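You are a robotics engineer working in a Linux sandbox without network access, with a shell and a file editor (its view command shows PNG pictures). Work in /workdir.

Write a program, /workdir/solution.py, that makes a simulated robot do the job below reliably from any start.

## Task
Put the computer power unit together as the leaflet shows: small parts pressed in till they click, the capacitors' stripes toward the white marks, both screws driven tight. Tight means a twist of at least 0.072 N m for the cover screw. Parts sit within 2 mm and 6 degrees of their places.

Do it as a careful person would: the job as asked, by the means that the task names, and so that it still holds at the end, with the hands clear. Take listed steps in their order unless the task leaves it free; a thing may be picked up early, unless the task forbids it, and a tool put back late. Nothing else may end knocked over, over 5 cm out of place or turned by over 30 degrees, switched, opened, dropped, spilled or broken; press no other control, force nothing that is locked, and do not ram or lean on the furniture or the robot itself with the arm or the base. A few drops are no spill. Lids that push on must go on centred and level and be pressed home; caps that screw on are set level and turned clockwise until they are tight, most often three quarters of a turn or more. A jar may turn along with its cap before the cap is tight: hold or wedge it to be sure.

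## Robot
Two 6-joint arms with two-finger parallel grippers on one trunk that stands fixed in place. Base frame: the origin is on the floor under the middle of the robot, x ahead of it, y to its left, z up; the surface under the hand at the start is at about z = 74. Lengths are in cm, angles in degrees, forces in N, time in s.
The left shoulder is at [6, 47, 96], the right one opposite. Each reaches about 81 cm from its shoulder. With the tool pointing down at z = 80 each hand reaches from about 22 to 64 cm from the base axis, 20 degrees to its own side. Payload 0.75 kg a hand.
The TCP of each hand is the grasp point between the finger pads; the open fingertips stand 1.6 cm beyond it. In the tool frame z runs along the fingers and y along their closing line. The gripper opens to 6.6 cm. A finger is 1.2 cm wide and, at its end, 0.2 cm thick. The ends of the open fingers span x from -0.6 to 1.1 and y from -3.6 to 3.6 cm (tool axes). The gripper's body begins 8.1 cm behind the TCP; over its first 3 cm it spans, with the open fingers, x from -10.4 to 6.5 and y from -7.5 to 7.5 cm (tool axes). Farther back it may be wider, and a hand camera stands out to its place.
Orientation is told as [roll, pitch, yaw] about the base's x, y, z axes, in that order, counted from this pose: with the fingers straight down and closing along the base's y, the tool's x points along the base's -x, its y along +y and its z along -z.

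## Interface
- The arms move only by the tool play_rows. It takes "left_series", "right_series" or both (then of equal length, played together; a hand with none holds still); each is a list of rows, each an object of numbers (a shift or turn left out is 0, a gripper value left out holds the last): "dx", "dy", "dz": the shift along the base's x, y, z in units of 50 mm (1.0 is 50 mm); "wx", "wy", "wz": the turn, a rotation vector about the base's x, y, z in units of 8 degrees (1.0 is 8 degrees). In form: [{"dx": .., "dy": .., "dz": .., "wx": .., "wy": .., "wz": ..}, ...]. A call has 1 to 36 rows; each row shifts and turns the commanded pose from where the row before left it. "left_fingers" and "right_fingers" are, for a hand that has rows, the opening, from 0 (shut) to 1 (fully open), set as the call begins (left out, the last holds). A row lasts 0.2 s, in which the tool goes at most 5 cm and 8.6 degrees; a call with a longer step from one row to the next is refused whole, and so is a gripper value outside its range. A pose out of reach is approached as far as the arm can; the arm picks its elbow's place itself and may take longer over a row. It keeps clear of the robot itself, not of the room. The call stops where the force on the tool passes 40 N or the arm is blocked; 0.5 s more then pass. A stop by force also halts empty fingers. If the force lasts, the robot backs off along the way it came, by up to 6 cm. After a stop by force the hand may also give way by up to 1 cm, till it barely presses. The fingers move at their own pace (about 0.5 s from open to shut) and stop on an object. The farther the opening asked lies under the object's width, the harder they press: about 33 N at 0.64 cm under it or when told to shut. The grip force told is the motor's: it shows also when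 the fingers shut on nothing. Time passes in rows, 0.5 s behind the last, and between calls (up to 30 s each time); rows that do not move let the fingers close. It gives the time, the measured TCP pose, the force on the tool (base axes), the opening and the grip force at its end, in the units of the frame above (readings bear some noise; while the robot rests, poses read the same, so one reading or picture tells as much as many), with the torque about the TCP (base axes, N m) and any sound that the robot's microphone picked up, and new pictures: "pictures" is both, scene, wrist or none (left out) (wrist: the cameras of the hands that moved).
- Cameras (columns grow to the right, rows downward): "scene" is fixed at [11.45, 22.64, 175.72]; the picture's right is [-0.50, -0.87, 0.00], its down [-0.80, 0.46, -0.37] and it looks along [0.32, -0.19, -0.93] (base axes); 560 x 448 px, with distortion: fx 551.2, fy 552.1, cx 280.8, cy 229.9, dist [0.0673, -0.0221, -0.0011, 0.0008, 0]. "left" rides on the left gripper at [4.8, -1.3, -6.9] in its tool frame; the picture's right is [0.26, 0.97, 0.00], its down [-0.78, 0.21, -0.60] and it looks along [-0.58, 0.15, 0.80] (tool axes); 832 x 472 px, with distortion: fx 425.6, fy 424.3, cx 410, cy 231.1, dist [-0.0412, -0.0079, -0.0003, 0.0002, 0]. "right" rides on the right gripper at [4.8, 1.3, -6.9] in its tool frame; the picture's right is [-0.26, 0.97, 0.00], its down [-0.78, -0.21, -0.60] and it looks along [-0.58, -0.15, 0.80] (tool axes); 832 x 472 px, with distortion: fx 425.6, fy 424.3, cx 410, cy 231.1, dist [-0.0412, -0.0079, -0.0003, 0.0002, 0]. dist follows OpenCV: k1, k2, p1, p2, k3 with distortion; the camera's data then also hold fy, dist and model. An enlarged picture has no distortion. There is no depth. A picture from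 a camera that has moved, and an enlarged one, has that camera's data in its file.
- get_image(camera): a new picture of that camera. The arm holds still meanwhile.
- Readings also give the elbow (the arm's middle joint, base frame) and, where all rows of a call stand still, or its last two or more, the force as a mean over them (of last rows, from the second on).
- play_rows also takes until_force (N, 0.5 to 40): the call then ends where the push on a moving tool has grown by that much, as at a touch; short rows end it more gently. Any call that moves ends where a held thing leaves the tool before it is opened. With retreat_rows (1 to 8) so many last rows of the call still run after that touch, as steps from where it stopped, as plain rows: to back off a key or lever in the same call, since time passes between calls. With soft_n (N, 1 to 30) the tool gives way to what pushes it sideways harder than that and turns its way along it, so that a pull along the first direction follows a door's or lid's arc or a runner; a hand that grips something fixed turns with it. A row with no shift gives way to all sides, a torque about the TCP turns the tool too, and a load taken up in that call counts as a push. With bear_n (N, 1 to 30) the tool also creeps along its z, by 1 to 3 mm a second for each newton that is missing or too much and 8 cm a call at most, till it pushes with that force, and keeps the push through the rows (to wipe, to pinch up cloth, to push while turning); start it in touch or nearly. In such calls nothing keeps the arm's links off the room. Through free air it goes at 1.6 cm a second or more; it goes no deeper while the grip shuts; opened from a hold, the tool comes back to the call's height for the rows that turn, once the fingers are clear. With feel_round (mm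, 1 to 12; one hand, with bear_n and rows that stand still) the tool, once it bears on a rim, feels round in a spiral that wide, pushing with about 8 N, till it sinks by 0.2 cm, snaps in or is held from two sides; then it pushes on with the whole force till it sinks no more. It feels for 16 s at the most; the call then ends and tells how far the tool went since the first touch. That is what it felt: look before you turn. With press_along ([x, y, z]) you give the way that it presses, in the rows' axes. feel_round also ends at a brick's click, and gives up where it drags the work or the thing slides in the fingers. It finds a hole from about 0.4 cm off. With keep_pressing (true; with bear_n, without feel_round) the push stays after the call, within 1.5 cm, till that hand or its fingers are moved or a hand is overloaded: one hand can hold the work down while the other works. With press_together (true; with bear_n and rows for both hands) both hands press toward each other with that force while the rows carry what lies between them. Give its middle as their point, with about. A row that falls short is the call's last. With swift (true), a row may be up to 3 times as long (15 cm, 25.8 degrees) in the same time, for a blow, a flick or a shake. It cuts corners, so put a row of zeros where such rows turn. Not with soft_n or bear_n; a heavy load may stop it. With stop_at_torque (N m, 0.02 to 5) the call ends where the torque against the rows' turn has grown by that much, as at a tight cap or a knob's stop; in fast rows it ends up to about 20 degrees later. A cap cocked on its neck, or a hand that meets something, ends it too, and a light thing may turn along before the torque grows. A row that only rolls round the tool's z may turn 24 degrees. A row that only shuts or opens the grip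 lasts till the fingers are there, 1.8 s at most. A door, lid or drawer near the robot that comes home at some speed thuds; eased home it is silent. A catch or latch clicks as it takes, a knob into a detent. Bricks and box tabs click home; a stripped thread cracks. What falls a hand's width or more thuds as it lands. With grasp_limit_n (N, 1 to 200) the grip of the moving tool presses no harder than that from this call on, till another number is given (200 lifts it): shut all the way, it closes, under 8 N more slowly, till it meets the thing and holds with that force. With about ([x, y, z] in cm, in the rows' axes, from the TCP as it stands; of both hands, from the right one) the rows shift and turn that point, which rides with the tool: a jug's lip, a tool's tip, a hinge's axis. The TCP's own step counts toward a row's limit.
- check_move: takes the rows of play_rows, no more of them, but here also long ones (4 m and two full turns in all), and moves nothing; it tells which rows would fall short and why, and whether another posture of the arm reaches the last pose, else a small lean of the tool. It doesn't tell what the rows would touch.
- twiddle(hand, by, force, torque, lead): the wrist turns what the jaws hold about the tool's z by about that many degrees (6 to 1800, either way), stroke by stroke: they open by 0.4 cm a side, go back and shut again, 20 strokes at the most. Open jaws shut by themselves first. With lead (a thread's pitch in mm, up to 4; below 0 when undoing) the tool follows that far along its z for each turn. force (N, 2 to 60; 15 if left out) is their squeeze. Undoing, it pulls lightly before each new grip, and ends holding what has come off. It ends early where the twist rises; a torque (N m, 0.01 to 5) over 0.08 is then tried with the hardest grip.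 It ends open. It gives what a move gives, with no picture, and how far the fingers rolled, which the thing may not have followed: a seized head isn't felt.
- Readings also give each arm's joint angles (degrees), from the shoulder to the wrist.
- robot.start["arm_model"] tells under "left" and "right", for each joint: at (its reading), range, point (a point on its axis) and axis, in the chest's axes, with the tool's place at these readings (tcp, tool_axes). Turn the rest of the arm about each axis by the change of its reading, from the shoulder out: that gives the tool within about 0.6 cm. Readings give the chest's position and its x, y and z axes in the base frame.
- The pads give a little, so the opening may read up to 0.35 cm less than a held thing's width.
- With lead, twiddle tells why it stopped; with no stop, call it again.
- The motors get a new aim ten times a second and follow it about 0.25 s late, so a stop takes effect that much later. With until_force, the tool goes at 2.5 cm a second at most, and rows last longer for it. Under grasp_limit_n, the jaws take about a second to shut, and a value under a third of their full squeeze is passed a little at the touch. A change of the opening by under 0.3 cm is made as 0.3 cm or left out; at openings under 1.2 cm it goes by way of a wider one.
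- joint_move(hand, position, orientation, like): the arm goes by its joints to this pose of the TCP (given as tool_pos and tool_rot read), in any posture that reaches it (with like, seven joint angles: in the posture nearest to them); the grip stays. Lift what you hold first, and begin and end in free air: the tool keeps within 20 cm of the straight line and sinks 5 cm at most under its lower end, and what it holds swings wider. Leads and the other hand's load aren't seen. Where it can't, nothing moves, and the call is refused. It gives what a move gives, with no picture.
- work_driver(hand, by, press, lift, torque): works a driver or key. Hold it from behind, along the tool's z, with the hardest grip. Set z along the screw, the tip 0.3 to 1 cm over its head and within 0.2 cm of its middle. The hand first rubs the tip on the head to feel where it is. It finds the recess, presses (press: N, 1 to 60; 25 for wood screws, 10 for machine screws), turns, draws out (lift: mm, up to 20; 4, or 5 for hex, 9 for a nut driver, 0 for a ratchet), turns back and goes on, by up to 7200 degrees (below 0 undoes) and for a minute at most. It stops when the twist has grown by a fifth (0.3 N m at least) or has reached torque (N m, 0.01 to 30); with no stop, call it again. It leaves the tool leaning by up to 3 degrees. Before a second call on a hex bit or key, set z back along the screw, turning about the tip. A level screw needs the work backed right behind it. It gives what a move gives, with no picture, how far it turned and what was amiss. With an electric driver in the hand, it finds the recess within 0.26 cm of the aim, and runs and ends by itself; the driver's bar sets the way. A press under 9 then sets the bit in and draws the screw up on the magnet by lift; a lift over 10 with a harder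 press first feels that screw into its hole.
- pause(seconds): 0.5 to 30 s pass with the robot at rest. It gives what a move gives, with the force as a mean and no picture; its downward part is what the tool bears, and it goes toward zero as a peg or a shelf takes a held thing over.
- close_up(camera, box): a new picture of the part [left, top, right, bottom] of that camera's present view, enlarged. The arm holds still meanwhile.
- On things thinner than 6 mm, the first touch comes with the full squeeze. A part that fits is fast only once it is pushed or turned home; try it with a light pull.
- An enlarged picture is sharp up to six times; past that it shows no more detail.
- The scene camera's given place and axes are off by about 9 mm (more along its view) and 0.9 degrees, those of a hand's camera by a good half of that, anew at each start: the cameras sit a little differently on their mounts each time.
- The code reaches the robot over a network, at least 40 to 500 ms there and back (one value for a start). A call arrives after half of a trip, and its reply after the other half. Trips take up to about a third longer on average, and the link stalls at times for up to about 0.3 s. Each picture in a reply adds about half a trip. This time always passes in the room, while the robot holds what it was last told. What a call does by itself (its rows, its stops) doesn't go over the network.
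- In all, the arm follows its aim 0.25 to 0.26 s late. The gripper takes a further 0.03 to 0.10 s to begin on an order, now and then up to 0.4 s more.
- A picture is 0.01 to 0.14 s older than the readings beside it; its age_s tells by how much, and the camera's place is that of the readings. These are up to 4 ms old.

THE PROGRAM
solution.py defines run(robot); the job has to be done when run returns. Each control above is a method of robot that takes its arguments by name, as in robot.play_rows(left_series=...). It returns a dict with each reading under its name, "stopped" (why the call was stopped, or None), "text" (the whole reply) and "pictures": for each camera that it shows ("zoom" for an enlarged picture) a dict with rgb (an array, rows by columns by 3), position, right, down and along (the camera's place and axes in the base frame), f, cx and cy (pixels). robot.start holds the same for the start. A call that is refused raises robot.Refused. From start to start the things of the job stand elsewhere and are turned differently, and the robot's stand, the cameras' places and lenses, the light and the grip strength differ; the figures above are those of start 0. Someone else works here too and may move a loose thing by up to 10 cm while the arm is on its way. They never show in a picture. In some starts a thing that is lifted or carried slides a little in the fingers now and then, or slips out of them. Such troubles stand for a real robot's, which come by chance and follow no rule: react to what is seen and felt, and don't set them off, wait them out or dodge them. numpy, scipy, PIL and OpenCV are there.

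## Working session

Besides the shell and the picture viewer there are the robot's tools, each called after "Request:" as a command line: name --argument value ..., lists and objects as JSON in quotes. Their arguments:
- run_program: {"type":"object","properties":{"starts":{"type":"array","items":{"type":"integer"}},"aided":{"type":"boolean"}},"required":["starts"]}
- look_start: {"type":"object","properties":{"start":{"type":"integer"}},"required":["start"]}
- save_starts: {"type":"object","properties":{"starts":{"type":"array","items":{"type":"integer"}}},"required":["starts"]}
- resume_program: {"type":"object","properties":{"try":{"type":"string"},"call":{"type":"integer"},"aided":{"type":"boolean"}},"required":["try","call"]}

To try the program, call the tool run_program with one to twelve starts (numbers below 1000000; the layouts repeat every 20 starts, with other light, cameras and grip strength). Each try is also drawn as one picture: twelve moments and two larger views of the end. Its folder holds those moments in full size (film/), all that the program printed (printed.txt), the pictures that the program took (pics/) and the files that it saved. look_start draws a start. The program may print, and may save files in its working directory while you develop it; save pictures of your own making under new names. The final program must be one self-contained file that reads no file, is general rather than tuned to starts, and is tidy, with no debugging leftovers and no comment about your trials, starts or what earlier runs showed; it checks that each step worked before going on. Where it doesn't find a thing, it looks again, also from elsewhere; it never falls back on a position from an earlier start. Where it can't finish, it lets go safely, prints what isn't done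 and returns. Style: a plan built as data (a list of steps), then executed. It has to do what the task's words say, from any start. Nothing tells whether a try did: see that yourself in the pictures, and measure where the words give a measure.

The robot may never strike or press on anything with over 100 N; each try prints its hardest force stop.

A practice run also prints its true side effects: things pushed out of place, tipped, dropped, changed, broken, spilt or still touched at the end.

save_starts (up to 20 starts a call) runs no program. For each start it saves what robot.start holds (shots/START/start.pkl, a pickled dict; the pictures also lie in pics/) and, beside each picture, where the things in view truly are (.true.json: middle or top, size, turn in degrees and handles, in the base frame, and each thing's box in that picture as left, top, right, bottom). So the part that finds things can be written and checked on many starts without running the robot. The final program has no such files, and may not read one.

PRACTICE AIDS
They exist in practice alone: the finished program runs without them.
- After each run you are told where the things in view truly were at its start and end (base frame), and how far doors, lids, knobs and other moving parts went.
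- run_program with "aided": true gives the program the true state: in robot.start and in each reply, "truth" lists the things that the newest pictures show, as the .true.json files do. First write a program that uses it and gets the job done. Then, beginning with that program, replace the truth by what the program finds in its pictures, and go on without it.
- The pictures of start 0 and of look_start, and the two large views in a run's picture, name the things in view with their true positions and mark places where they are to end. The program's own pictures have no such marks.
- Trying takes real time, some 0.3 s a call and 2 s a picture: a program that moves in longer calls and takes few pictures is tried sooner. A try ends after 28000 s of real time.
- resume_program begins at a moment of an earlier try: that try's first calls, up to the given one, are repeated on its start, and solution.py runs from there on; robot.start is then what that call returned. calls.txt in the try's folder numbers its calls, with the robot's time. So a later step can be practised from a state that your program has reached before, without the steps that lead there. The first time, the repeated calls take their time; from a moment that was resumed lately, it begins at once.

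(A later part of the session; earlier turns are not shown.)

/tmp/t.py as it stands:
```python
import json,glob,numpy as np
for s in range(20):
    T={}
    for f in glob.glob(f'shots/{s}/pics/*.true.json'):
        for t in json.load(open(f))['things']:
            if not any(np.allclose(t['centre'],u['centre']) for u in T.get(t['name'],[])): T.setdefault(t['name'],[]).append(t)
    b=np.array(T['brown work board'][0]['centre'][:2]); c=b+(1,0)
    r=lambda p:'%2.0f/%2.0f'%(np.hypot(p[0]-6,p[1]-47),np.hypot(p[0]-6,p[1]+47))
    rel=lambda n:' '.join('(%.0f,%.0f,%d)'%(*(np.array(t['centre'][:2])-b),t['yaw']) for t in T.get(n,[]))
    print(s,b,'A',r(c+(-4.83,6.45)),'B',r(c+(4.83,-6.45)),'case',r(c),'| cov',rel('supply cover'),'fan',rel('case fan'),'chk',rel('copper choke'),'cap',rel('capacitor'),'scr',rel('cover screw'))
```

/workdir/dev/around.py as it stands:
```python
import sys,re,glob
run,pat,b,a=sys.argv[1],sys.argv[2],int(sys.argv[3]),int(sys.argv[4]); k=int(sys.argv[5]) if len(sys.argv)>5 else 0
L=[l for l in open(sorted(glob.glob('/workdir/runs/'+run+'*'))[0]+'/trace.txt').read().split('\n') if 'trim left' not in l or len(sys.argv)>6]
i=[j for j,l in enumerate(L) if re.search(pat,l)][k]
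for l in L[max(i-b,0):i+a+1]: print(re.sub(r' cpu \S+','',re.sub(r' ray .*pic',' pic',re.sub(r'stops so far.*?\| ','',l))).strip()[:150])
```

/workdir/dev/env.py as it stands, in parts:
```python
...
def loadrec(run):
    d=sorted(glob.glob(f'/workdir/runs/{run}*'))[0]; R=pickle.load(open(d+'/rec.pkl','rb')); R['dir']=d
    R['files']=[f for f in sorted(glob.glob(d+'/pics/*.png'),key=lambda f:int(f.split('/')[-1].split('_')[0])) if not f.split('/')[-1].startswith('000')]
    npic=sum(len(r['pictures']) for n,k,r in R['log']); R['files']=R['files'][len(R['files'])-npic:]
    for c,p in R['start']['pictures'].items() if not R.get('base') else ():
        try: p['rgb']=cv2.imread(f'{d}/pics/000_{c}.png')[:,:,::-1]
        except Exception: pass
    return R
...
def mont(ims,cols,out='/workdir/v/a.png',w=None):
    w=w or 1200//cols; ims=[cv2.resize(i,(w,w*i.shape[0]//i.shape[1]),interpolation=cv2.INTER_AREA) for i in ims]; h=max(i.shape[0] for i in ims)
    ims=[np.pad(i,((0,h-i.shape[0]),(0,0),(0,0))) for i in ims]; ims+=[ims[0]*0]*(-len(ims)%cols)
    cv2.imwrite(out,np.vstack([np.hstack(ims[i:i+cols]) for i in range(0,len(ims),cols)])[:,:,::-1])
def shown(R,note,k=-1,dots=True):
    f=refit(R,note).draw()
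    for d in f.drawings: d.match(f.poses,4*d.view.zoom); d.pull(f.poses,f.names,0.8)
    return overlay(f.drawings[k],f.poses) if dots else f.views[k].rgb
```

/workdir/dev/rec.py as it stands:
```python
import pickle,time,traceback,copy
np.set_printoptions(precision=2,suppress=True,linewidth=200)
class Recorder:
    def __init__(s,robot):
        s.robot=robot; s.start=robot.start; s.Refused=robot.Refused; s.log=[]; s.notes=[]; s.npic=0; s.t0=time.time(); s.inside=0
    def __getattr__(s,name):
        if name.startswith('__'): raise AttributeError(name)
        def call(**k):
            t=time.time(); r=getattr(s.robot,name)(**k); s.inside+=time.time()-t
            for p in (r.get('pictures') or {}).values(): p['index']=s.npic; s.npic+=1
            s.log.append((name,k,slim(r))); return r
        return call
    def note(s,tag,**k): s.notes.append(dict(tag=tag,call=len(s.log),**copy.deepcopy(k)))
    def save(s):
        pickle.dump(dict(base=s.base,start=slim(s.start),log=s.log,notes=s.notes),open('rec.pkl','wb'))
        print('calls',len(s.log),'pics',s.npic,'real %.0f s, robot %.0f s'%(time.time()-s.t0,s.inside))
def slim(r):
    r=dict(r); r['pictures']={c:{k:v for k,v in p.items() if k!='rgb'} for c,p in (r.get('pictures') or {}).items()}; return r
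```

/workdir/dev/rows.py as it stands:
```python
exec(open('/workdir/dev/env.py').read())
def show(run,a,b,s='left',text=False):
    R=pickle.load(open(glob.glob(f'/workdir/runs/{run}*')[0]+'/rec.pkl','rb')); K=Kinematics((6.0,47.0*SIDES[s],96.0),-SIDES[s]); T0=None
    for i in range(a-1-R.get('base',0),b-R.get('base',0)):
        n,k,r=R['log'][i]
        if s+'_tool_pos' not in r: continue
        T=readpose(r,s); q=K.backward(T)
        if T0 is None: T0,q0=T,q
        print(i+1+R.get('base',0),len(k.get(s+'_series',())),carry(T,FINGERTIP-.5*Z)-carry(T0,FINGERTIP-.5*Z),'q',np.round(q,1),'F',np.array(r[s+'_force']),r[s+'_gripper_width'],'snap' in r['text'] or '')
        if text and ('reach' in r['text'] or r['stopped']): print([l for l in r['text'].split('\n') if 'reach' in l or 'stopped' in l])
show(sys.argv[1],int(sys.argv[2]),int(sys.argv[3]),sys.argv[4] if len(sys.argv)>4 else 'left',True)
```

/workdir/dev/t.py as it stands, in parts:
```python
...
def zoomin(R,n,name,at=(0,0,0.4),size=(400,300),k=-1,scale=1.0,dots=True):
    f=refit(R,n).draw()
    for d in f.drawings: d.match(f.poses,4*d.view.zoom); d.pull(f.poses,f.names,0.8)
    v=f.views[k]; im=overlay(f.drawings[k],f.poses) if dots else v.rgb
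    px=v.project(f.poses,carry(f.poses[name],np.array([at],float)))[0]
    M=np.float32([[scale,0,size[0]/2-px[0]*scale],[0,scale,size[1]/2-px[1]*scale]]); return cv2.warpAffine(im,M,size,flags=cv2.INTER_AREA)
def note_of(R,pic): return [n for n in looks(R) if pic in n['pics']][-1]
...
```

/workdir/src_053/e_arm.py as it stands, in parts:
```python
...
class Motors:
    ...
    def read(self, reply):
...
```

```bash
cd /workdir && python3 dev/around.py 053_start85 'pic 197' 0 60 | cut -c1-140; python3 dev/rows.py 053_start85 668 730 right | cut -c1-120
```

```text
[728 t1264] look rz reg 0.67/604 fan 0.76/120 (-1.62 -5.99 1.42|0 -2 0) pic 197
[731 t1272] PLAY right False: stopped in row 1 (right hand): the held thing left the tool; the commanded pose is now the measured one
Setback: the right hand was stopped short of its goal.
[733 t1275] FORGET fan
[735 t1279] travel right (-2.42 -6.86 25.42|-58 -149 -31) q [37 38 48 25 87 81]
[737 t1279] look rwz reg 0.56/2641 pic 199
[740 t1285] travel right (-10.20 -4.26 22.60|-0 168 -0) q [ 57  34  57 -11  86  60]
[742 t1285] look rwz reg 0.58/2581 pic 201
[742 t1285] fallen fan False False up False
[744 t1292] travel right (-3.15 -7.27 18.98|-58 -149 -30) q [37 37 61 26 77 75]
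[745 t1292] look rw reg 0.50/1238 pic 202
[745 t1292] FORGET cover
[747 t1297] travel right (3.96 -24.62 16.93|-32 -153 -26) q [17 42 57 25 94 40]
[748 t1297] look rw reg 0.68/260 pic 203
[752 t1304] travel right (-1.82 -7.58 16.89|-32 -154 -26) q [36 48 46 27 90 59]
[753 t1304] look rw reg 0.40/1294 pic 205
[755 t1309] travel right (6.22 -5.57 17.35|-111 -125 -40) q [ 37  46  49  15  63 117]
[756 t1309] look rw reg 0.63/1457 pic 206
[758 t1314] travel right (-7.71 -4.95 17.06|-103 -123 -21) q [ 44  32  73  21  66 117]
[759 t1314] look rw reg 0.59/1073 pic 207
[761 t1319] travel right (0.75 -16.86 17.14|-103 -123 -21) q [ 27  32  72  23  73 102]
[762 t1319] look rw reg 0.68/251 pic 208
[764 t1324] travel right (-1.98 2.69 17.09|-104 -114 -48) q [ 46  40  64  26  47 118]
[765 t1324] look rw reg 0.60/1608 pic 209
[767 t1328] travel right (6.43 -16.82 17.25|-134 -106 -42) q [ 30  29  79  10  48 129]
[768 t1328] look rw reg 0.44/560 pic 210
[770 t1334] travel right (-9.82 -15.71 16.89|-28 -154 -6) q [36 31 74 19 91 55]
[771 t1334] look rw reg 0.60/525 pic 211
[774 t1342] travel right (5.99 3.47 16.94|-127 -97 -54) q [ 45  53  39   8  52 148]
[775 t1342] look rw reg 0.60/1463 pic 212
[778 t1348] travel right (-11.58 6.07 17.13|-111 -125 -40) q [ 60  37  65   3  53 143]
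[779 t1348] look rw reg 0.59/1016 pic 213
[782 t1353] travel right (14.03 -7.50 16.98|-147 -76 -57) q [ 36  49  47  -1  48 162]
[783 t1353] look rw reg 0.57/511 pic 214
[785 t1357] travel right (16.01 -16.68 17.37|153 82 44) q [ 29  48  45  -2  61 154]
[786 t1357] look rw reg 0.70/586 pic 215
[792 t1379] travel left (14.96 8.18 15.42|163 -29 53) q [  38   51   46  -16   49 -154]
[793 t1379] look lw reg 0.72/689 pic 216
[798 t1399] travel right (-1.10 -31.98 17.16|22 -151 -14) q [ 15  38  64  12 106   0]
[799 t1399] look rw reg 0.73/224 pic 217
[800 t1399] spotted cover (5.30 -23.20 0.03|0 -0 12)
[804 t1416] travel left (-2.17 18.00 15.76|-79 -137 -17) q [ 40  48  47 -11 107 -18]
[805 t1416] look lw reg 0.72/848 pic 219
[810 t1432] travel right (6.71 -31.30 17.16|-32 -154 -26) q [  9  46  50  24 100  35]
[811 t1432] look rw reg 0.89/109 pic 220
[813 t1440] travel right (-9.86 -26.56 17.01|124 -79 31) q [ 47  26  88 -29  95 -61]
[814 t1440] look rw reg 0.87/164 pic 221
[818 t1456] travel left (6.76 20.19 15.54|32 -154 26) q [20 51 43 25 94 45]
[819 t1456] look lw reg 0.83/604 pic 222
[822 t1461] travel left (-6.85 17.96 15.51|25 -142 9) q [29 38 70 25 97 48]
[823 t1461] look lw reg 0.82/638 pic 223
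[826 t1475] travel right (15.20 -29.95 17.19|-111 -125 -39) q [10 43 55 24 71 88]
[827 t1475] look rw reg 0.90/107 pic 224
[830 t1489] travel left (16.60 21.25 15.64|135 -79 44) q [ 17  44  59  28  53 126]
[831 t1489] look lw reg 0.72/774 pic 225
[834 t1502] travel right (-1.87 -43.83 17.14|-5 -155 -20) q [-1 30 78 13 99  2]
[835 t1502] look rw reg 0.88/113 pic 226
[838 t1515] travel left (-1.94 29.36 15.79|-27 -154 -6) q [24 35 70 -1 98  6]
[839 t1515] look lw reg 0.84/527 pic 227
[842 t1529] travel right (6.57 -43.38 17.17|-31 -154 -25) q [ -3  44  53  20 105  22]
[843 t1529] look rw reg 0.91/79 pic 228
669 4 [0. 0. 0.] q [ 49.6  44.3  54.2 -13.7  74.   54.4] F [-10.1 -10.6  -2. ] 2.41 
670 4 [ 0.01 -0.   -0.03] q [ 49.6  44.4  54.1 -13.8  74.   54.1] F [-3.6 -1.6  0.3] 2.41 
671 4 [ 0.08  0.09 -0.03] q [ 49.7  44.5  54.  -13.8  73.8  54.2] F [3.1 4.  2.4] 2.41 
672 4 [ 0.01  0.03 -0.09] q [ 49.6  44.5  54.  -13.7  74.   54. ] F [-7.5 -8.5 -1.7] 2.41 
673 4 [ 0.05  0.02 -0.1 ] q [ 49.6  44.5  54.  -13.7  74.   54.1] F [2.2 4.2 1.9] 2.41 
674 4 [ 0.06  0.07 -0.09] q [ 49.6  44.5  54.  -13.7  73.9  53.9] F [0.2 0.8 1.3] 2.41 
675 4 [ 0.    0.07 -0.51] q [ 49.6  45.   53.8 -13.5  74.   54.1] F [-3.1 -2.8  0.9] 2.41 
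676 4 [ 0.01  0.11 -0.53] q [ 49.7  45.   54.  -13.8  73.7  54.4] F [2.1 5.4 7.2] 2.41 
677 4 [-0.14  0.12 -1.16] q [ 49.8  45.6  54.1 -13.7  73.7  54.6] F [-8.3 -9.9 -0.2] 2.41 
678 2 [-0.1   0.13 -1.16] q [ 49.8  45.6  54.1 -13.8  73.6  54.4] F [-6.2 -4.1 -3.7] 2.41 
679 11 [-0.01  0.25 -2.6 ] q [ 49.9  45.8  56.5 -14.4  70.   55.2] F [-3.8 -3.4  3.5] 2.41 
680 4 [ 0.03  0.26 -2.86] q [ 50.   46.   56.8 -14.8  69.6  55.5] F [2.6 4.2 3.9] 2.41 
681 4 [ 0.04  0.27 -3.06] q [ 50.   46.1  56.9 -14.8  69.3  55.6] F [-2.7 -1.7  3.3] 2.41 
682 4 [ 0.07  0.28 -3.26] q [ 50.   46.3  56.9 -14.8  69.1  55.6] F [-0.4  0.6  3.8] 2.41 
683 4 [ 0.12  0.23 -3.68] q [ 49.9  46.9  56.7 -14.7  69.1  55.5] F [-10.2 -12.6  -0.3] 2.41 
684 4 [ 0.13  0.25 -3.97] q [ 49.7  46.8  57.3 -14.3  68.2  55.5] F [3.9 3.3 3.6] 2.41 
685 2 [ 0.13  0.25 -3.99] q [ 49.7  46.8  57.4 -14.3  68.2  55.5] F [2.2 2.1 0. ] 2.41 
687 13 [-0.05  0.1  -0.6 ] q [ 49.8  44.7  54.6 -14.   73.2  54.4] F [-0.3 -1.8 -6.7] 2.41 
688 9 [0.31 0.09 0.36] q [ 51.3  40.6  62.  -20.3  65.8  59.1] F [12.9 15.1 -1.3] 2.41 
689 4 [0.05 0.03 0.36] q [ 51.4  40.5  61.9 -20.   66.5  59.1] F [ 3.8  2.8 -4.1] 2.41 
691 4 [0.03 0.16 0.16] q [ 51.5  40.4  62.5 -20.   65.6  59.7] F [5.  6.5 1.5] 2.41 
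692 4 [-0.03  0.04  0.11] q [ 51.5  40.5  62.5 -20.2  66.   59.6] F [-4.7 -6.5 -0.4] 2.41 
693 4 [-0.22  0.07 -0.32] q [ 51.7  40.9  62.5 -20.2  66.1  60.1] F [-5.3 -7.2  0.4] 2.41 
694 4 [ 0.    0.15 -0.29] q [ 51.7  40.9  62.6 -20.8  65.5  60.9] F [-5.6 -6.8  0.6] 2.41 
695 4 [-0.03  0.1  -0.52] q [ 51.7  41.2  62.6 -20.7  65.6  60.7] F [-2.3 -1.8  1.4] 2.41 
696 4 [ 0.15  0.16 -0.45] q [ 51.7  41.2  62.5 -21.1  65.2  61.4] F [-5.1 -6.1  0.3] 2.41 
697 4 [ 0.03  0.15 -0.53] q [ 51.7  41.3  62.5 -20.9  65.5  61.3] F [-3.8 -5.8  2. ] 2.41 
698 4 [-0.03  0.14 -0.55] q [ 51.8  41.3  62.4 -20.9  65.7  61.1] F [-6.  -6.2  3.7] 2.41 
699 2 [ 0.12  0.15 -0.49] q [ 51.8  41.3  62.3 -21.3  65.5  61. ] F [-1.2 -1.5 -1.9] 2.41 
700 4 [ 0.11  0.32 -0.56] q [ 51.8  41.4  62.4 -21.1  65.1  61.4] F [-6.8 -9.5 -0.1] 2.41 
701 4 [ 0.1   0.3  -0.57] q [ 51.8  41.3  62.5 -21.2  65.   61.7] F [3.9 6.5 6.7] 2.41 
702 4 [-0.01  0.35 -0.64] q [ 52.   41.5  62.2 -21.1  65.4  61.1] F [-3.8 -4.1  4.9] 2.41 
703 2 [ 0.22  0.43 -0.64] q [ 52.   41.5  62.5 -21.8  64.6  61.1] F [7.7 9.3 1.4] 2.41 
705 3 [ 0.01  0.18 -0.2 ] q [ 51.9  40.9  62.6 -21.4  65.6  61.2] F [ 3.   5.1 -5.1] 2.41 
706 6 [0.05 0.16 0.39] q [ 50.6  42.3  57.9 -16.6  70.2  56. ] F [-11.3 -13.3  -2.7] 2.41 
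707 4 [0.22 0.06 0.51] q [ 50.5  42.4  57.4 -16.9  70.6  56.1] F [-12.7 -13.3  -2. ] 2.41 
708 5 [0.25 0.18 0.21] q [ 50.5  42.7  57.5 -16.8  70.   55.3] F [-1.4 -0.5  1.7] 2.41 
709 4 [0.19 0.07 0.15] q [ 50.5  42.8  57.4 -16.8  70.5  56.5] F [-6.7 -5.5 -0.6] 2.41 
711 7 [0.12 0.09 0.49] q [ 49.1  45.3  51.2 -12.2  76.6  52.2] F [-14.3 -14.6  -2.8] 2.41 
712 4 [0.29 0.11 0.51] q [ 49.   45.5  50.8 -12.2  76.5  51.8] F [-12.7 -13.   -3.5] 2.41 
713 4 [0.17 0.09 0.54] q [ 49.   45.5  50.7 -11.9  76.9  51.8] F [-5.4 -4.4  0.4] 2.41 
714 4 [0.22 0.05 0.54] q [ 49.   45.5  50.6 -12.   77.   52.3] F [-7.3 -7.3 -2.1] 2.41 
715 4 [0.29 0.05 0.29] q [ 49.   45.7  50.7 -12.1  76.7  52.3] F [-2.7 -2.5  0.2] 2.41 
716 4 [0.33 0.15 0.06] q [ 49.   46.1  50.4 -12.   76.6  52.1] F [-6.6 -6.4 -0.4] 2.41 
717 4 [ 0.26  0.09 -0.4 ] q [ 49.   46.4  50.8 -12.1  76.3  52.2] F [-4.4 -3.1 -1.2] 2.41 
718 4 [ 0.22  0.12 -0.51] q [ 49.   46.6  50.5 -11.9  76.6  52.2] F [-7.3 -4.7  1.1] 2.41 
719 4 [ 0.27  0.18 -0.5 ] q [ 49.   46.6  50.7 -12.   76.2  52.2] F [1.  3.  5.6] 2.41 
720 4 [ 0.22  0.16 -1.06] q [ 49.1  47.1  50.6 -12.1  76.2  52.2] F [-12.2 -11.5  -2.4] 2.41 
721 2 [ 0.29  0.17 -0.94] q [ 49.   47.3  50.1 -12.1  76.6  52.2] F [-10.9  -9.4  -3.9] 2.41 
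722 10 [ 0.17  0.07 -2.06] q [ 49.1  45.9  55.  -12.4  71.7  53. ] F [12.2 13.9  1. ] 2.41 
723 4 [ 0.19  0.04 -2.45] q [ 49.1  46.1  55.4 -12.6  71.1  53.5] F [-4.1 -3.8  3.6] 2.41 
724 4 [ 0.24  0.11 -2.77] q [ 49.1  46.5  55.4 -12.6  70.8  53.4] F [-10.9 -11.    1.6] 2.41 
725 4 [ 0.27  0.03 -3.14] q [ 49.   46.8  55.4 -12.6  70.7  53.4] F [-4.7 -4.8  2. ] 2.41 
726 4 [ 0.3   0.06 -3.55] q [ 49.   47.1  55.7 -12.6  70.   53.4] F [-6.1 -8.2  1.2] 2.41 
727 2 [ 0.3   0.04 -3.59] q [ 49.   47.2  55.6 -12.6  70.1  53.5] F [4.3 5.8 2.2] 2.41 
729 14 [-0.32 -0.1  -1.87] q [ 49.1  46.4  53.6 -11.6  74.5  52.4] F [  2.2   3.8 -17.1] 2.41 
730 9 [ 0.08 -0.29  0.94] q [ 48.6  46.5  47.8 -11.1  80.6  51.2] F [ -5.   -4.2 -12.2] 2.41 
```

```bash
cd /workdir && export OMP_NUM_THREADS=1 OPENBLAS_NUM_THREADS=1; rm -f v/a.png; cat > /tmp/a.py <<'E'
exec(open('/workdir/dev/t.py').read())
R=loadrec('053_start85')
ims=[]
for p in (192,193,195,197):
    n=note_of(R,p); ims.append(shown(R,n) if 0 else zoomin(R,n,'fan',(0,0,4),(800,450),scale=0.95))
mont(ims,2)
E
grep -n "def mont\|def shown\|def refit" -A4 dev/*.py | head -30; python3 /tmp/a.py; cat src/c_models.py | sed -n 1,110p
```

```text
dev/env.py:20:def refit(R,note,S=None):
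dev/env.py-21-    """Fit of a recorded look, at its recorded poses."""
dev/env.py-22-    side=note['side']; views=[View(picof(R,i),side,note['mount'],finger_bodies(side,note['gape'],True)) for i in note['pics']]
dev/env.py-23-    bodies=[Body(MESHES['bench'],'world')]+[Body(MESHES[kind_of(n)],n) for n in note['parents']]
dev/env.py-24-    B=[Belief(side,'world',note['poses'][side],spread_of(.1,.1,.1,.5,.5,.5))]+[Belief(n,p,inverse(note['poses'][p])@note['poses'][n],spread_of(.1,.1,.1,2,2,2)) for n,p in note['parents'].items()]
--
dev/env.py:27:def mont(ims,cols,out='/workdir/v/a.png',w=None):
dev/env.py-28-    w=w or 1200//cols; ims=[cv2.resize(i,(w,w*i.shape[0]//i.shape[1]),interpolation=cv2.INTER_AREA) for i in ims]; h=max(i.shape[0] for i in ims)
dev/env.py-29-    ims=[np.pad(i,((0,h-i.shape[0]),(0,0),(0,0))) for i in ims]; ims+=[ims[0]*0]*(-len(ims)%cols)
dev/env.py-30-    cv2.imwrite(out,np.vstack([np.hstack(ims[i:i+cols]) for i in range(0,len(ims),cols)])[:,:,::-1])
dev/env.py:31:def shown(R,note,k=-1,dots=True):
dev/env.py-32-    f=refit(R,note).draw()
dev/env.py-33-    for d in f.drawings: d.match(f.poses,4*d.view.zoom); d.pull(f.poses,f.names,0.8)
dev/env.py-34-    return overlay(f.drawings[k],f.poses) if dots else f.views[k].rgb
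# ---------------------------------------------------------------- the kit
# The world's origin is the middle of the work board's top, with x away from the
# robot. Each part is drawn as it stands in the finished unit.


BOARD_HOLES = [(-5.61, 4.05), (-5.61, -4.05), (1.83, 4.05), (5.61, -4.05)]
BOARD_SEAT = (0, 0.64, 1.08)
RINGS = [(4.35, 2.67), (4.35, -0.84)]
CHOKE_SOCKET = (-0.57, 2.96)
CARD_SLOT = (-3.38, -0.93)
FUSE_CLIPS = (-5.29, 1.37)
SCREW_HOLE = (-4.83, 6.47)
SPARE_RINGS = [(-5.99, 13.96), (-5.99, 19.97)]
SPARE_SOCKET = (-6.0, 26.5)
SCREW_STANDS = [(-9.01, -13.51), (-9.01, -18.51)]
DRIVER_STAND = (-9.03, -31.04)
FAN_SLOT = (-2.2, -5.99)


def flared_ring(at, foot, top, height, paint):
    """A ring; foot and top give its inner and outer radius."""
    return lathe([(foot[1], 0), (top[1], height), (top[0], height), (foot[0], 0)], paint, (*at, 0))


def tray(at, levels, paint):
    """An oblong socket; levels give half sizes and height, up the outside and down the inside."""
    points = np.array([(sx * a, sy * b, z) for a, b, z in levels for sx, sy in ((1, -1), (1, 1), (-1, 1), (-1, -1))])
    faces = [(len(points) - 4, len(points) - 3, len(points) - 2), (len(points) - 4, len(points) - 2, len(points) - 1)]
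    for a in range(len(points) - 4):
        b = a // 4 * 4 + (a + 1) % 4
        faces += [(a, b, b + 4), (a, b + 4, a + 4)]
    return [(points + (*at, 0), np.array(faces), paint)]


def leaf(half_width, levels, paint):
    """A bent strip; levels give its inner x, outer x and height."""
    return [solid for low, high in zip(levels, levels[1:]) for solid in
            hull([(x, y, level[2]) for level in (low, high) for x in level[:2] for y in (-half_width, half_width)], paint)]


def mirrored(solids):
    return [(points * (1, -1, 1), faces[:, ::-1], paint) for points, faces, paint in solids]


def bench_solids():
    solids = box((-15, 15), (-38, 38), (-1.15, 0), 'brown')
    solids += twice(sheet_at((14.16, 14.25), (-36, 36), 0.01, 'line'))
    solids += twice(sheet_at((-13, 13), (37.15, 37.25), 0.01, 'line'))
    fence = box((7.37, 8.07), (-7.57, 7.57), (0, 0.54), 'grey')
    fence += box((-8.08, 8.08), (7.62, 8.32), (0, 0.47), 'grey')
    solids += placed(twice(fence), (1, 0, 0))
    solids += placed(twice(box((-4, 4), (2.24, 3.21), (0, 1.12), 'grey')), (6, 16.97, 0))
    for at in SPARE_RINGS:
        solids += flared_ring(at, (1.16, 1.35), (1.3, 1.43), 0.4, 'grey')
    solids += tray(SPARE_SOCKET, [(1.46, 1.07, 0), (1.47, 1.08, 0.68), (1.47, 1.08, 0.68), (1.22, 0.78, 0.22)], 'grey')
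    bracket = box((4.07, 4.38), (0.52, 1.63), (0, 0.78), 'grey') + box((3.26, 4.38), (1.33, 1.63), (0, 0.78), 'grey')
    solids += placed(twice(bracket + mirrored(bracket)), (6.03, 27.99, 0))
    for at in SCREW_STANDS:
        solids += flared_ring(at, (0.22, 0.51), (0.22, 0.66), 0.64, 'grey')
    solids += flared_ring(DRIVER_STAND, (0.59, 1.29), (0.76, 1.3), 7.54, 'grey')
    clip = twice(leaf(0.25, [(0.39, 0.52, 0), (0.39, 0.52, 1.11), (0.45, 0.55, 1.36)], 'steel'))
    stop = leaf(0.31, [(1.72, 1.82, 0), (1.72, 1.82, 1.24), (1.75, 1.85, 1.37)], 'steel')
    solids += placed(twice(placed(clip, (0, 1.3, 0)) + placed(stop, rotation=90 * Z)), (-11.49, 17, 0))
    wall = leaf(1.42, [(0.36, 0.59, 0), (0.36, 0.59, 1.88)], 'grey')
    stop = leaf(0.43, [(1.74, 1.97, 0), (1.74, 1.97, 0.75)], 'grey')
    floor = box((-0.4, 0.4), (-1.75, 1.75), (0, 0.28), 'label')
    return solids + placed(twice(wall + placed(stop, rotation=90 * Z)) + floor, (-11.51, 26.51, 0))


def case_solids():
    solids = box((-7.21, 7.21), (-7.3, 7.3), (0, 0.19), 'steel')
    outline = [(6.94, 0), (6.94, 7.72), (6.61, 8.31)]
    solids += twice(hull([(s * x, y, z) for x, z in outline for s in (-1, 1) for y in (7.29, 7.51)], 'steel'))
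    solids += sheet_at((-6.52, 6.52), (-4.26, 5.53), 0.27, 'ivory')
    for x, y in BOARD_HOLES:
        peg = [(0.46, 0.32), (0.46, 0.92), (0.2, 0.92), (0.2, 1.52), (0.08, 1.87), (0, 1.87)]
        solids += lathe(peg, 'white', (x, y + BOARD_SEAT[1], 0), 12)
    tab = placed(box((-0.9, 0.9), (-0.91, 0.82), (-0.200, 0), 'steel') + dot(0, 0, 0.01, 0.27, 'hole'), (0, 0, 8.29))
    solids += twice(placed(tab, (*SCREW_HOLE, 0)))
    guide = placed(leaf(1.38, [(4.11, 4.32, 0.14), (4.11, 4.32, 4.43), (4.2, 4.38, 4.92)], 'black'), (0, -0.01, 0))
    lip = leaf(0.53, [(1.44, 1.62, 0.23), (1.44, 1.62, 4.57), (1.5, 1.64, 4.97)], 'black')
    guide += placed(lip, (3.83, 0, 0), 90 * Z)
    solids += placed(guide + [(p * (-1, 1, 1), f[:, ::-1], c) for p, f, c in guide], (*FAN_SLOT, 0))
    solids += rounded_box((3.04, 6.2), (-7.75, -5.6), (2.04, 4.4), 0.19, 'black')
    return solids + box((3.84, 5.38), (-7.8, -7.53), (5.37, 6.38), 'red')


def board_solids():
    solids = box((-6.15, 6.15), (-4.6, 4.6), (-0.26, 0), 'ochre')
    for x, y in BOARD_HOLES:
        solids += dot(x, y, 0.01, 0.24, 'hole')
    for x, y in RINGS:
        solids += patch([(x - 1.33, y, 0.01), (x - 2.18, y + 0.75, 0.01), (x - 2.18, y - 0.75, 0.01)], 'white')
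        solids += flared_ring((x, y), (1.19, 1.32), (1.24, 1.36), 0.47, 'black')
    solids += tray(CHOKE_SOCKET, [(1.38, 0.91, 0), (1.41, 1.01, 0.63), (1.41, 0.9, 0.63), (1.18, 0.76, 0.06)], 'ivory')
    solids += tray(CARD_SLOT, [(0.39, 1.77, 0), (0.42, 1.92, 0.71), (0.42, 1.92, 0.71), (0.13, 1.72, 0.05)], 'ivory')
    clip = twice(leaf(0.25, [(0.38, 0.51, 0), (0.38, 0.51, 1.12), (0.44, 0.53, 1.32)], 'brass'))
    stop = leaf(0.3, [(1.71, 1.81, 0), (1.71, 1.81, 1.0), (1.74, 1.83, 1.24)], 'brass')
    solids += placed(twice(placed(clip, (0, 1.3, 0)) + placed(stop, rotation=90 * Z)), (*FUSE_CLIPS, 0))
    solids += rounded_box((-1.55, 1.37), (-1.75, 0.47), (0.53, 3.93), 0.150, 'yellow')
    solids += rounded_box((-1.22, 0.98), (-2.12, 0.83), (0.24, 3.86), 0.100, 'slate')
    solids += box((-1.36, 1.16), (-2.13, 0.76), (0, 0.42), 'black')
    solids += box((-4.57, 4.66), (-3.83, -3.55), (0, 4.22), 'steel')
    for x in np.linspace(-4.48, 4.58, 12):
        solids += box((x - 0.090, x + 0.090), (-4.54, -3.86), (0, 4.2), 'steel')
    for x in (-1.21, 1.22):
        solids += box((x - 0.48, x + 0.48), (-3.51, -3.18), (0.31, 2.01), 'black')
    for x, y in ((-5.29, -1.84), (-4.99, -2.84)):
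        solids += post(x, y, 0.35, (0, 0.82), 'blue', 16) + dot(x, y, 1.12, 0.38, 'silver')
    return solids
```

View /workdir/v/a.png

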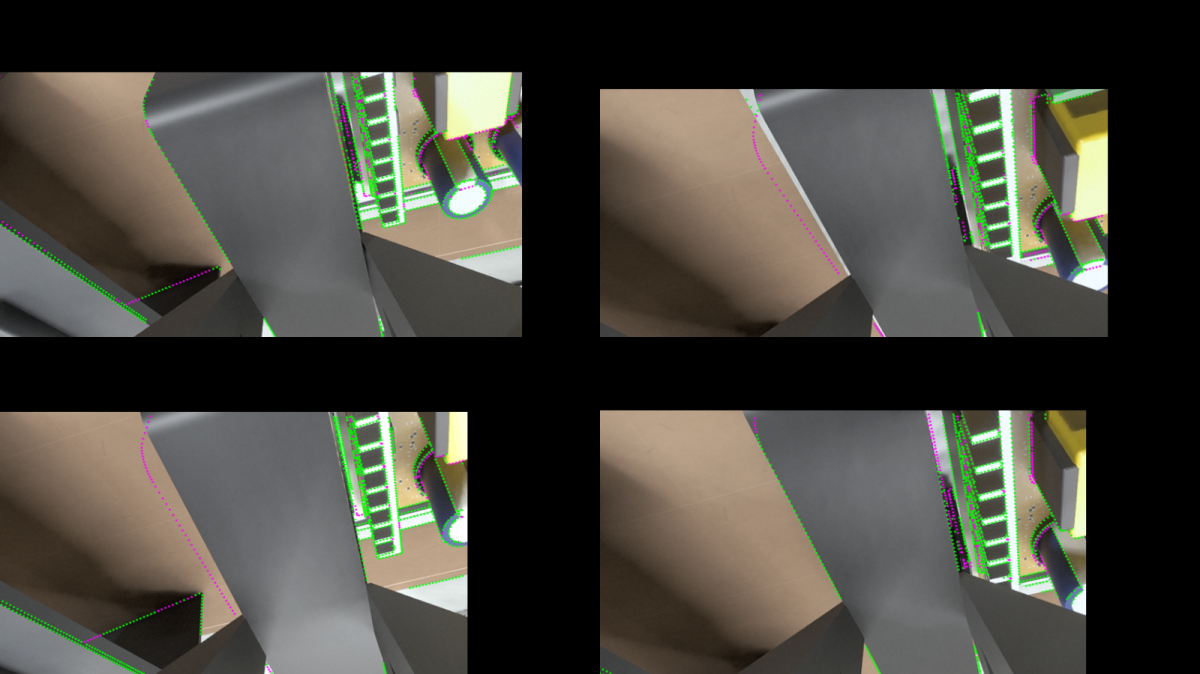

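```bash
cd /workdir && python3 dev/around.py 053_start84 'capacitor 1 is not where' 16 22 | cut -c1-140; echo; python3 dev/around.py 053_start86 'stopped short' 22 8 | cut -c1-140; echo;  python3 dev/around.py 053_start87 'driver has turned' 14 22 | cut -c1-140
```

```text
[309 t512] look lz reg 0.64/1047 card 0.66/75 (-3.51 -0.22 2.16|1 -0 0) pic 94
[313 t519] PLAY left True: heard: snap
[317 t524] touch left [ 0.05  0.01 -0.34 -0.07 -1.24 -0.15] F [-5.5  7.9  5.4]
[318 t525] pressed None clicked 1
SNAP s5 call 320
Done: press in the control card.
[323 t539] travel left (11.42 -2.19 21.22|134 -107 42) q [ 43  45  42  -1  65 143]
[324 t539] look lw reg 0.80/955 pic 95
[325 t539] look lz reg 0.81/670 capacitor 1 0.90/99 (12.02 -5.11 1.31|-70 -67 -74) pic 96
[328 t552] travel left (12.93 1.61 10.04|156 57 7) q [  39   58   36    1   71 -104]
[330 t552] look lwz reg 0.79/1553 capacitor 1 0.86/220 (12.04 -5.10 1.21|-71 -67 -73) pic 98
[330 t552] examined capacitor 1 (13.01 -5.10 1.02|-72 -67 -72)
[333 t555] FETCH capacitor 1 left (12.86 -1.48 2.27|-128 123 -32) w2.2 span 2.4
[335 t567] travel left (13.03 -1.43 6.19|127 -123 32) q [ 41  60  41  -1  58 130]
[337 t567] look lwz reg 0.78/1062 capacitor 1 0.00/209 (12.02 -5.12 1.14|-71 -68 -73) pic 100
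[337 t567] FORGET capacitor 1
Setback: the capacitor 1 is not where it was.
[339 t571] travel left (11.54 -2.14 18.57|134 -106 41) q [ 42  46  46   0  61 142]
[340 t571] look lw reg 0.82/980 pic 101
[341 t571] spotted capacitor 1 (9.63 -10.58 1.09|-83 -70 -72)
[344 t584] travel left (8.76 -2.78 9.14|139 83 -4) q [ 43  55  44   6  64 -80]
[346 t584] look lwz reg 0.84/1848 capacitor 1 0.71/206 (8.69 -10.69 1.02|-82 -71 -76) pic 104
[346 t584] examined capacitor 1 (9.71 -10.66 1.03|-75 -81 -85)
Setback: no hand can take the capacitor 1.
[349 t592] travel left (5.31 -6.34 20.20|-161 51 -60) q [  57   40   59  -33   54 -148]
[350 t592] look lw reg 0.78/1228 pic 105
[351 t592] look lz reg 0.76/513 capacitor 1 0.88/133 (8.70 -10.52 0.99|-74 -80 -85) pic 106
[354 t598] travel left (9.18 -2.90 9.05|139 83 -4) q [ 43  56  43   6  64 -81]
[356 t598] look lwz reg 0.84/1711 capacitor 1 0.79/244 (8.69 -10.59 1.01|-71 -77 -86) pic 108
[356 t598] examined capacitor 1 (9.71 -10.54 1.08|-71 -77 -87)
Setback: no hand can take the capacitor 1.
[359 t606] travel left (5.25 -6.19 20.51|-161 51 -59) q [  57   39   59  -32   54 -149]
[360 t606] look lw reg 0.79/1231 pic 109
[361 t606] look lz reg 0.78/523 capacitor 1 0.90/130 (8.71 -10.48 1.00|-70 -77 -87) pic 110
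[364 t613] travel left (9.15 -2.95 9.43|138 82 -4) q [ 43  56  44   6  64 -81]
[366 t613] look lwz reg 0.84/1643 capacitor 1 0.85/245 (8.70 -10.54 1.03|-70 -77 -87) pic 112
[366 t613] examined capacitor 1 (9.71 -10.53 1.11|-70 -77 -87)
Setback: no hand can take the capacitor 1.
[369 t621] travel left (5.33 -6.22 20.31|-161 50 -60) q [  57   40   59  -33   54 -148]

[299 t492] look lz reg 0.70/973 card 0.58/84 (-3.23 -0.21 2.16|-0 -1 1) pic 83
[312 t511] touch left [ 0.03 -0.   -0.43 -0.13  0.27  0.01] F [0.3 1.5 0.7]
[313 t511] look lz reg 0.71/905 card 0.65/85 (-3.39 -0.27 1.37|1 1 0) pic 84
[314 t513] PLAY left True: heard: snap
[315 t514] pressed None clicked 1
SNAP s5 call 317
Done: press in the control card.
[320 t528] travel left (11.00 -0.99 21.16|111 -125 39) q [ 45  43  46  12  65 128]
[321 t528] look lw reg 0.80/1039 pic 85
[322 t528] look lz reg 0.75/942 capacitor 1 0.90/91 (10.78 -4.18 1.15|-99 -41 -102) pic 86
[326 t543] travel right (10.14 -7.42 10.17|-61 161 27) q [ 40  46  60  13  66 -11]
[328 t543] look rwz reg 0.77/1199 capacitor 1 0.83/130 (10.81 -4.13 1.14|-100 -40 -101) pic 88
[328 t543] examined capacitor 1 (14.55 -1.22 1.13|37 -85 35)
[331 t548] FETCH capacitor 1 right (13.55 -2.36 2.24|-154 -77 -20) w2.2 span 2.4
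[333 t558] travel right (13.53 -2.24 5.89|-154 -77 -21) q [ 45  62  36  -1  68 168]
[335 t558] look rwz reg 0.73/1163 capacitor 1 0.84/343 (13.59 -1.37 1.14|36 -84 35) pic 90
[338 t563] look rz reg 0.75/570 capacitor 1 0.70/150 (13.57 -1.38 1.11|36 -85 35) pic 91
[345 t575] look rz reg 0.73/353 capacitor 1 0.56/144 (13.44 -1.22 4.27|46 -88 38) pic 92
[345 t575] picked capacitor 1 opening 2.05
[349 t595] travel right (-12.13 -14.39 4.67|-179 -9 -13) q [  63   22  115  -14   41 -118]
[351 t595] look rwz reg 0.81/157 capacitor 1 0.70/196 (-11.62 -14.17 2.73|5 -76 4) pic 94
[356 t606] PLAY right False: right hand out of reach, approached as far as the arm can: row 2 (row 2: the arm would meet the robot's body; s
Setback: the right hand was stopped short of its goal.
Setback: the right hand finds no clear way.
Setback: the right hand finds no clear way.
Setback: the right hand finds no clear way.
Setback: the right hand finds no clear way.
Could not press in the first capacitor: the right hand finds no clear way.
Not done: press in the first capacitor; press in the second capacitor; slide in the fan; have the screws within reach still; put on the cove
Setback: the right hand finds no clear way.
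Setback: the right hand finds no clear way.

[1261 t2700] turned 2801
SNAP s14 call 1261
Done: run the second screw down.
[1263 t2706] travel right (-9.12 -41.57 27.48|-111 124 39) q [ -5 -17 119  22  92 -90]
[1265 t2706] look rwz reg 0.84/1017 driver 0.85/309 (-9.83 -31.09 -0.05|0 2 0) pic 289
[1267 t2719] travel right (-8.36 -31.29 20.25|28 124 -14) q [ 70  -8 138 -59  70 126]
[1269 t2719] look rwz reg 0.00/0 driver 0.71/451 (-9.83 -31.11 -0.09|0 2 0) pic 291
[1271 t2723] look rz reg 0.00/0 driver 0.80/168 (-9.87 -31.01 -0.08|-0 2 0) pic 292
[1278 t2736] look rz reg 0.00/0 driver 0.27/120 (-17.07 -28.27 2.60|10 27 1) pic 293
[1278 t2736] picked driver opening 3.17
[1278 t2736] stroke Stroke(cost=np.float64(9.03649536175902), first=np.int64(130), span=60)
[1281 t2752] travel right (-3.17 6.10 29.06|-106 48 90) q [ 44  49  48  80  86 -97]
[1293 t2767] twists from 130 F 0.0 [-0.05  0.13  0.14  0.12  0.12  0.11  0.16  0.16  0.16  0.12  0.09  0.11]
[1298 t2776] look lwz reg 0.79/1556 driver 0.28/140 (-2.65 5.23 9.94|-9 5 156) pic 295
Setback: the driver has turned in the fingers.
[1302 t2792] PLAY right False: stopped in row 22 (right hand): the held thing left the tool; the commanded pose is now the measured one
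Setback: the right hand was stopped on its way.
[1305 t2800] travel right (-18.24 -31.58 28.16|-54 154 -14) q [ 68 -33 127 -20  82  32]
[1307 t2800] look rwz reg 0.87/490 driver 0.03/309 (-9.58 -31.17 0.07|1 2 1) pic 297
[1308 t2807] travel right (-8.52 -31.18 20.00|44 121 -23) q [ 68  -1 130 -52  79 131]
[1310 t2807] look rwz reg 0.00/0 driver 0.30/422 (-9.46 -31.16 0.06|0 1 1) pic 299
Setback: the driver is not where it was.
[1312 t2816] travel right (-18.16 -31.85 28.12|-54 153 -14) q [ 68 -34 128 -20  82  32]
[1314 t2816] look rwz reg 0.87/488 driver 0.03/317 (-9.37 -31.18 0.05|1 1 1) pic 301
[1316 t2828] travel right (-8.77 -31.37 20.18|-135 50 72) q [   9   11  115   38   96 -142]
[1318 t2828] look rwz reg 0.83/600 driver 0.20/418 (-9.54 -31.08 -0.48|0 4 2) pic 303
Setback: the driver is not where it was.
[1320 t2834] travel right (-8.05 -41.86 26.41|-125 104 27) q [  -5  -19  122   22   85 -108]
[1322 t2834] look rwz reg 0.85/965 driver 0.10/312 (-9.44 -31.03 -0.54|0 4 2) pic 305
[1324 t2847] travel right (-7.34 -30.94 19.50|17 128 -9) q [ 67 -11 142 -63  60 120]
[1326 t2847] look rwz reg 0.00/0 driver 0.15/376 (-9.36 -31.07 -0.16|5 2 2) pic 307
Setback: the driver is not where it was.
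[1328 t2855] travel right (-18.43 -34.03 27.15|-5 154 20) q [ 58 -53 141 -14  66  58]
[1330 t2855] look rwz reg 0.86/446 driver 0.03/315 (-9.67 -31.10 -0.23|5 0 2) pic 309
[1331 t2864] travel right (-8.89 -32.72 19.82|88 105 -40) q [ 57   9 114 -34  95 146]
[1333 t2864] look rwz reg 0.00/0 driver 0.44/335 (-9.98 -30.69 -0.20|11 5 3) pic 311
Setback: the driver is not where it was.
```

```bash
cd /workdir && export OMP_NUM_THREADS=1 OPENBLAS_NUM_THREADS=1; rm -f v/a.png; cat > /tmp/a.py <<'E'
exec(open('/workdir/dev/t.py').read())
R=loadrec('053_start87')
ims=[]
for p,k in ((292,-1),(293,-1),(295,0),(295,-1),(297,0),(303,0)):
    n=note_of(R,p); ims.append(shown(R,n,k))
mont(ims,2)
E
python3 /tmp/a.py; python3 dev/rows.py 053_start87 1271 1282 right | cut -c1-120; tail -30 runs/053_start87/printed.txt | cut -c1-200; ls runs/053_start87
```

```text
1272 4 [0. 0. 0.] q [ 70.1  -3.8 139.6 -60.6  66.6 132. ] F [ 0.9 -0.8  0.8] 5.59 
1273 4 [-0.1   0.01  0.14] q [ 70.1  -4.5 139.7 -60.2  66.4 130.7] F [ 2.7  5.8 -3.8] 5.59 
1274 7 [-0.14  0.04 -0.77] q [ 70.2  -2.3 139.7 -60.4  66.2 132. ] F [2.7 1.8 2.7] 5.59 
1275 4 [-0.1   0.12 -0.99] q [ 70.3  -1.8 139.8 -60.9  65.9 133.2] F [0.4 0.8 3.2] 5.59 
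1276 5 [-0.1   0.11 -1.  ] q [ 70.3  -1.8 139.9 -61.   65.8 132.8] F [0.6 2.1 1.9] 3.25 
1277 11 [-0.21 -0.22  1.74] q [ 70.3  -6.6 138.2 -58.3  69.5 125.6] F [-1.5  0.5 -7.3] 3.17 
1279 36 [-5.17 29.08 15.17] q [ 49.8  23.6  65.5  47.3  91.1 -42. ] F [-10.8 -10.2  -6.4] 3.04 
1280 9 [-0.46 35.29 17.56] q [ 45.9  36.7  51.6  68.6  87.9 -75.2] F [-13.  -13.   -4.3] 3.04 
1281 11 [ 3.55 37.8  11.23] q [ 43.6  49.4  47.5  79.8  85.9 -96.7] F [1.8 2.3 3.1] 3.04 
1282 2 [ 3.63 37.61 10.72] q [  43.6   44.5   57.6   80.8   80.2 -100.2] F [12.4 10.5 -3.7] 3.04 
Setback: the driver has turned in the fingers.
Setback: the right hand was stopped on its way.
Setback: the driver is not where it was.
Could not drive the first screw tight: the driver is not where it was.
calls 1334 pics 312 real 3715 s, robot 3283 s
calls.txt
film
film.png
pics
printed.txt
rec.pkl
solution.py
trace.txt
```

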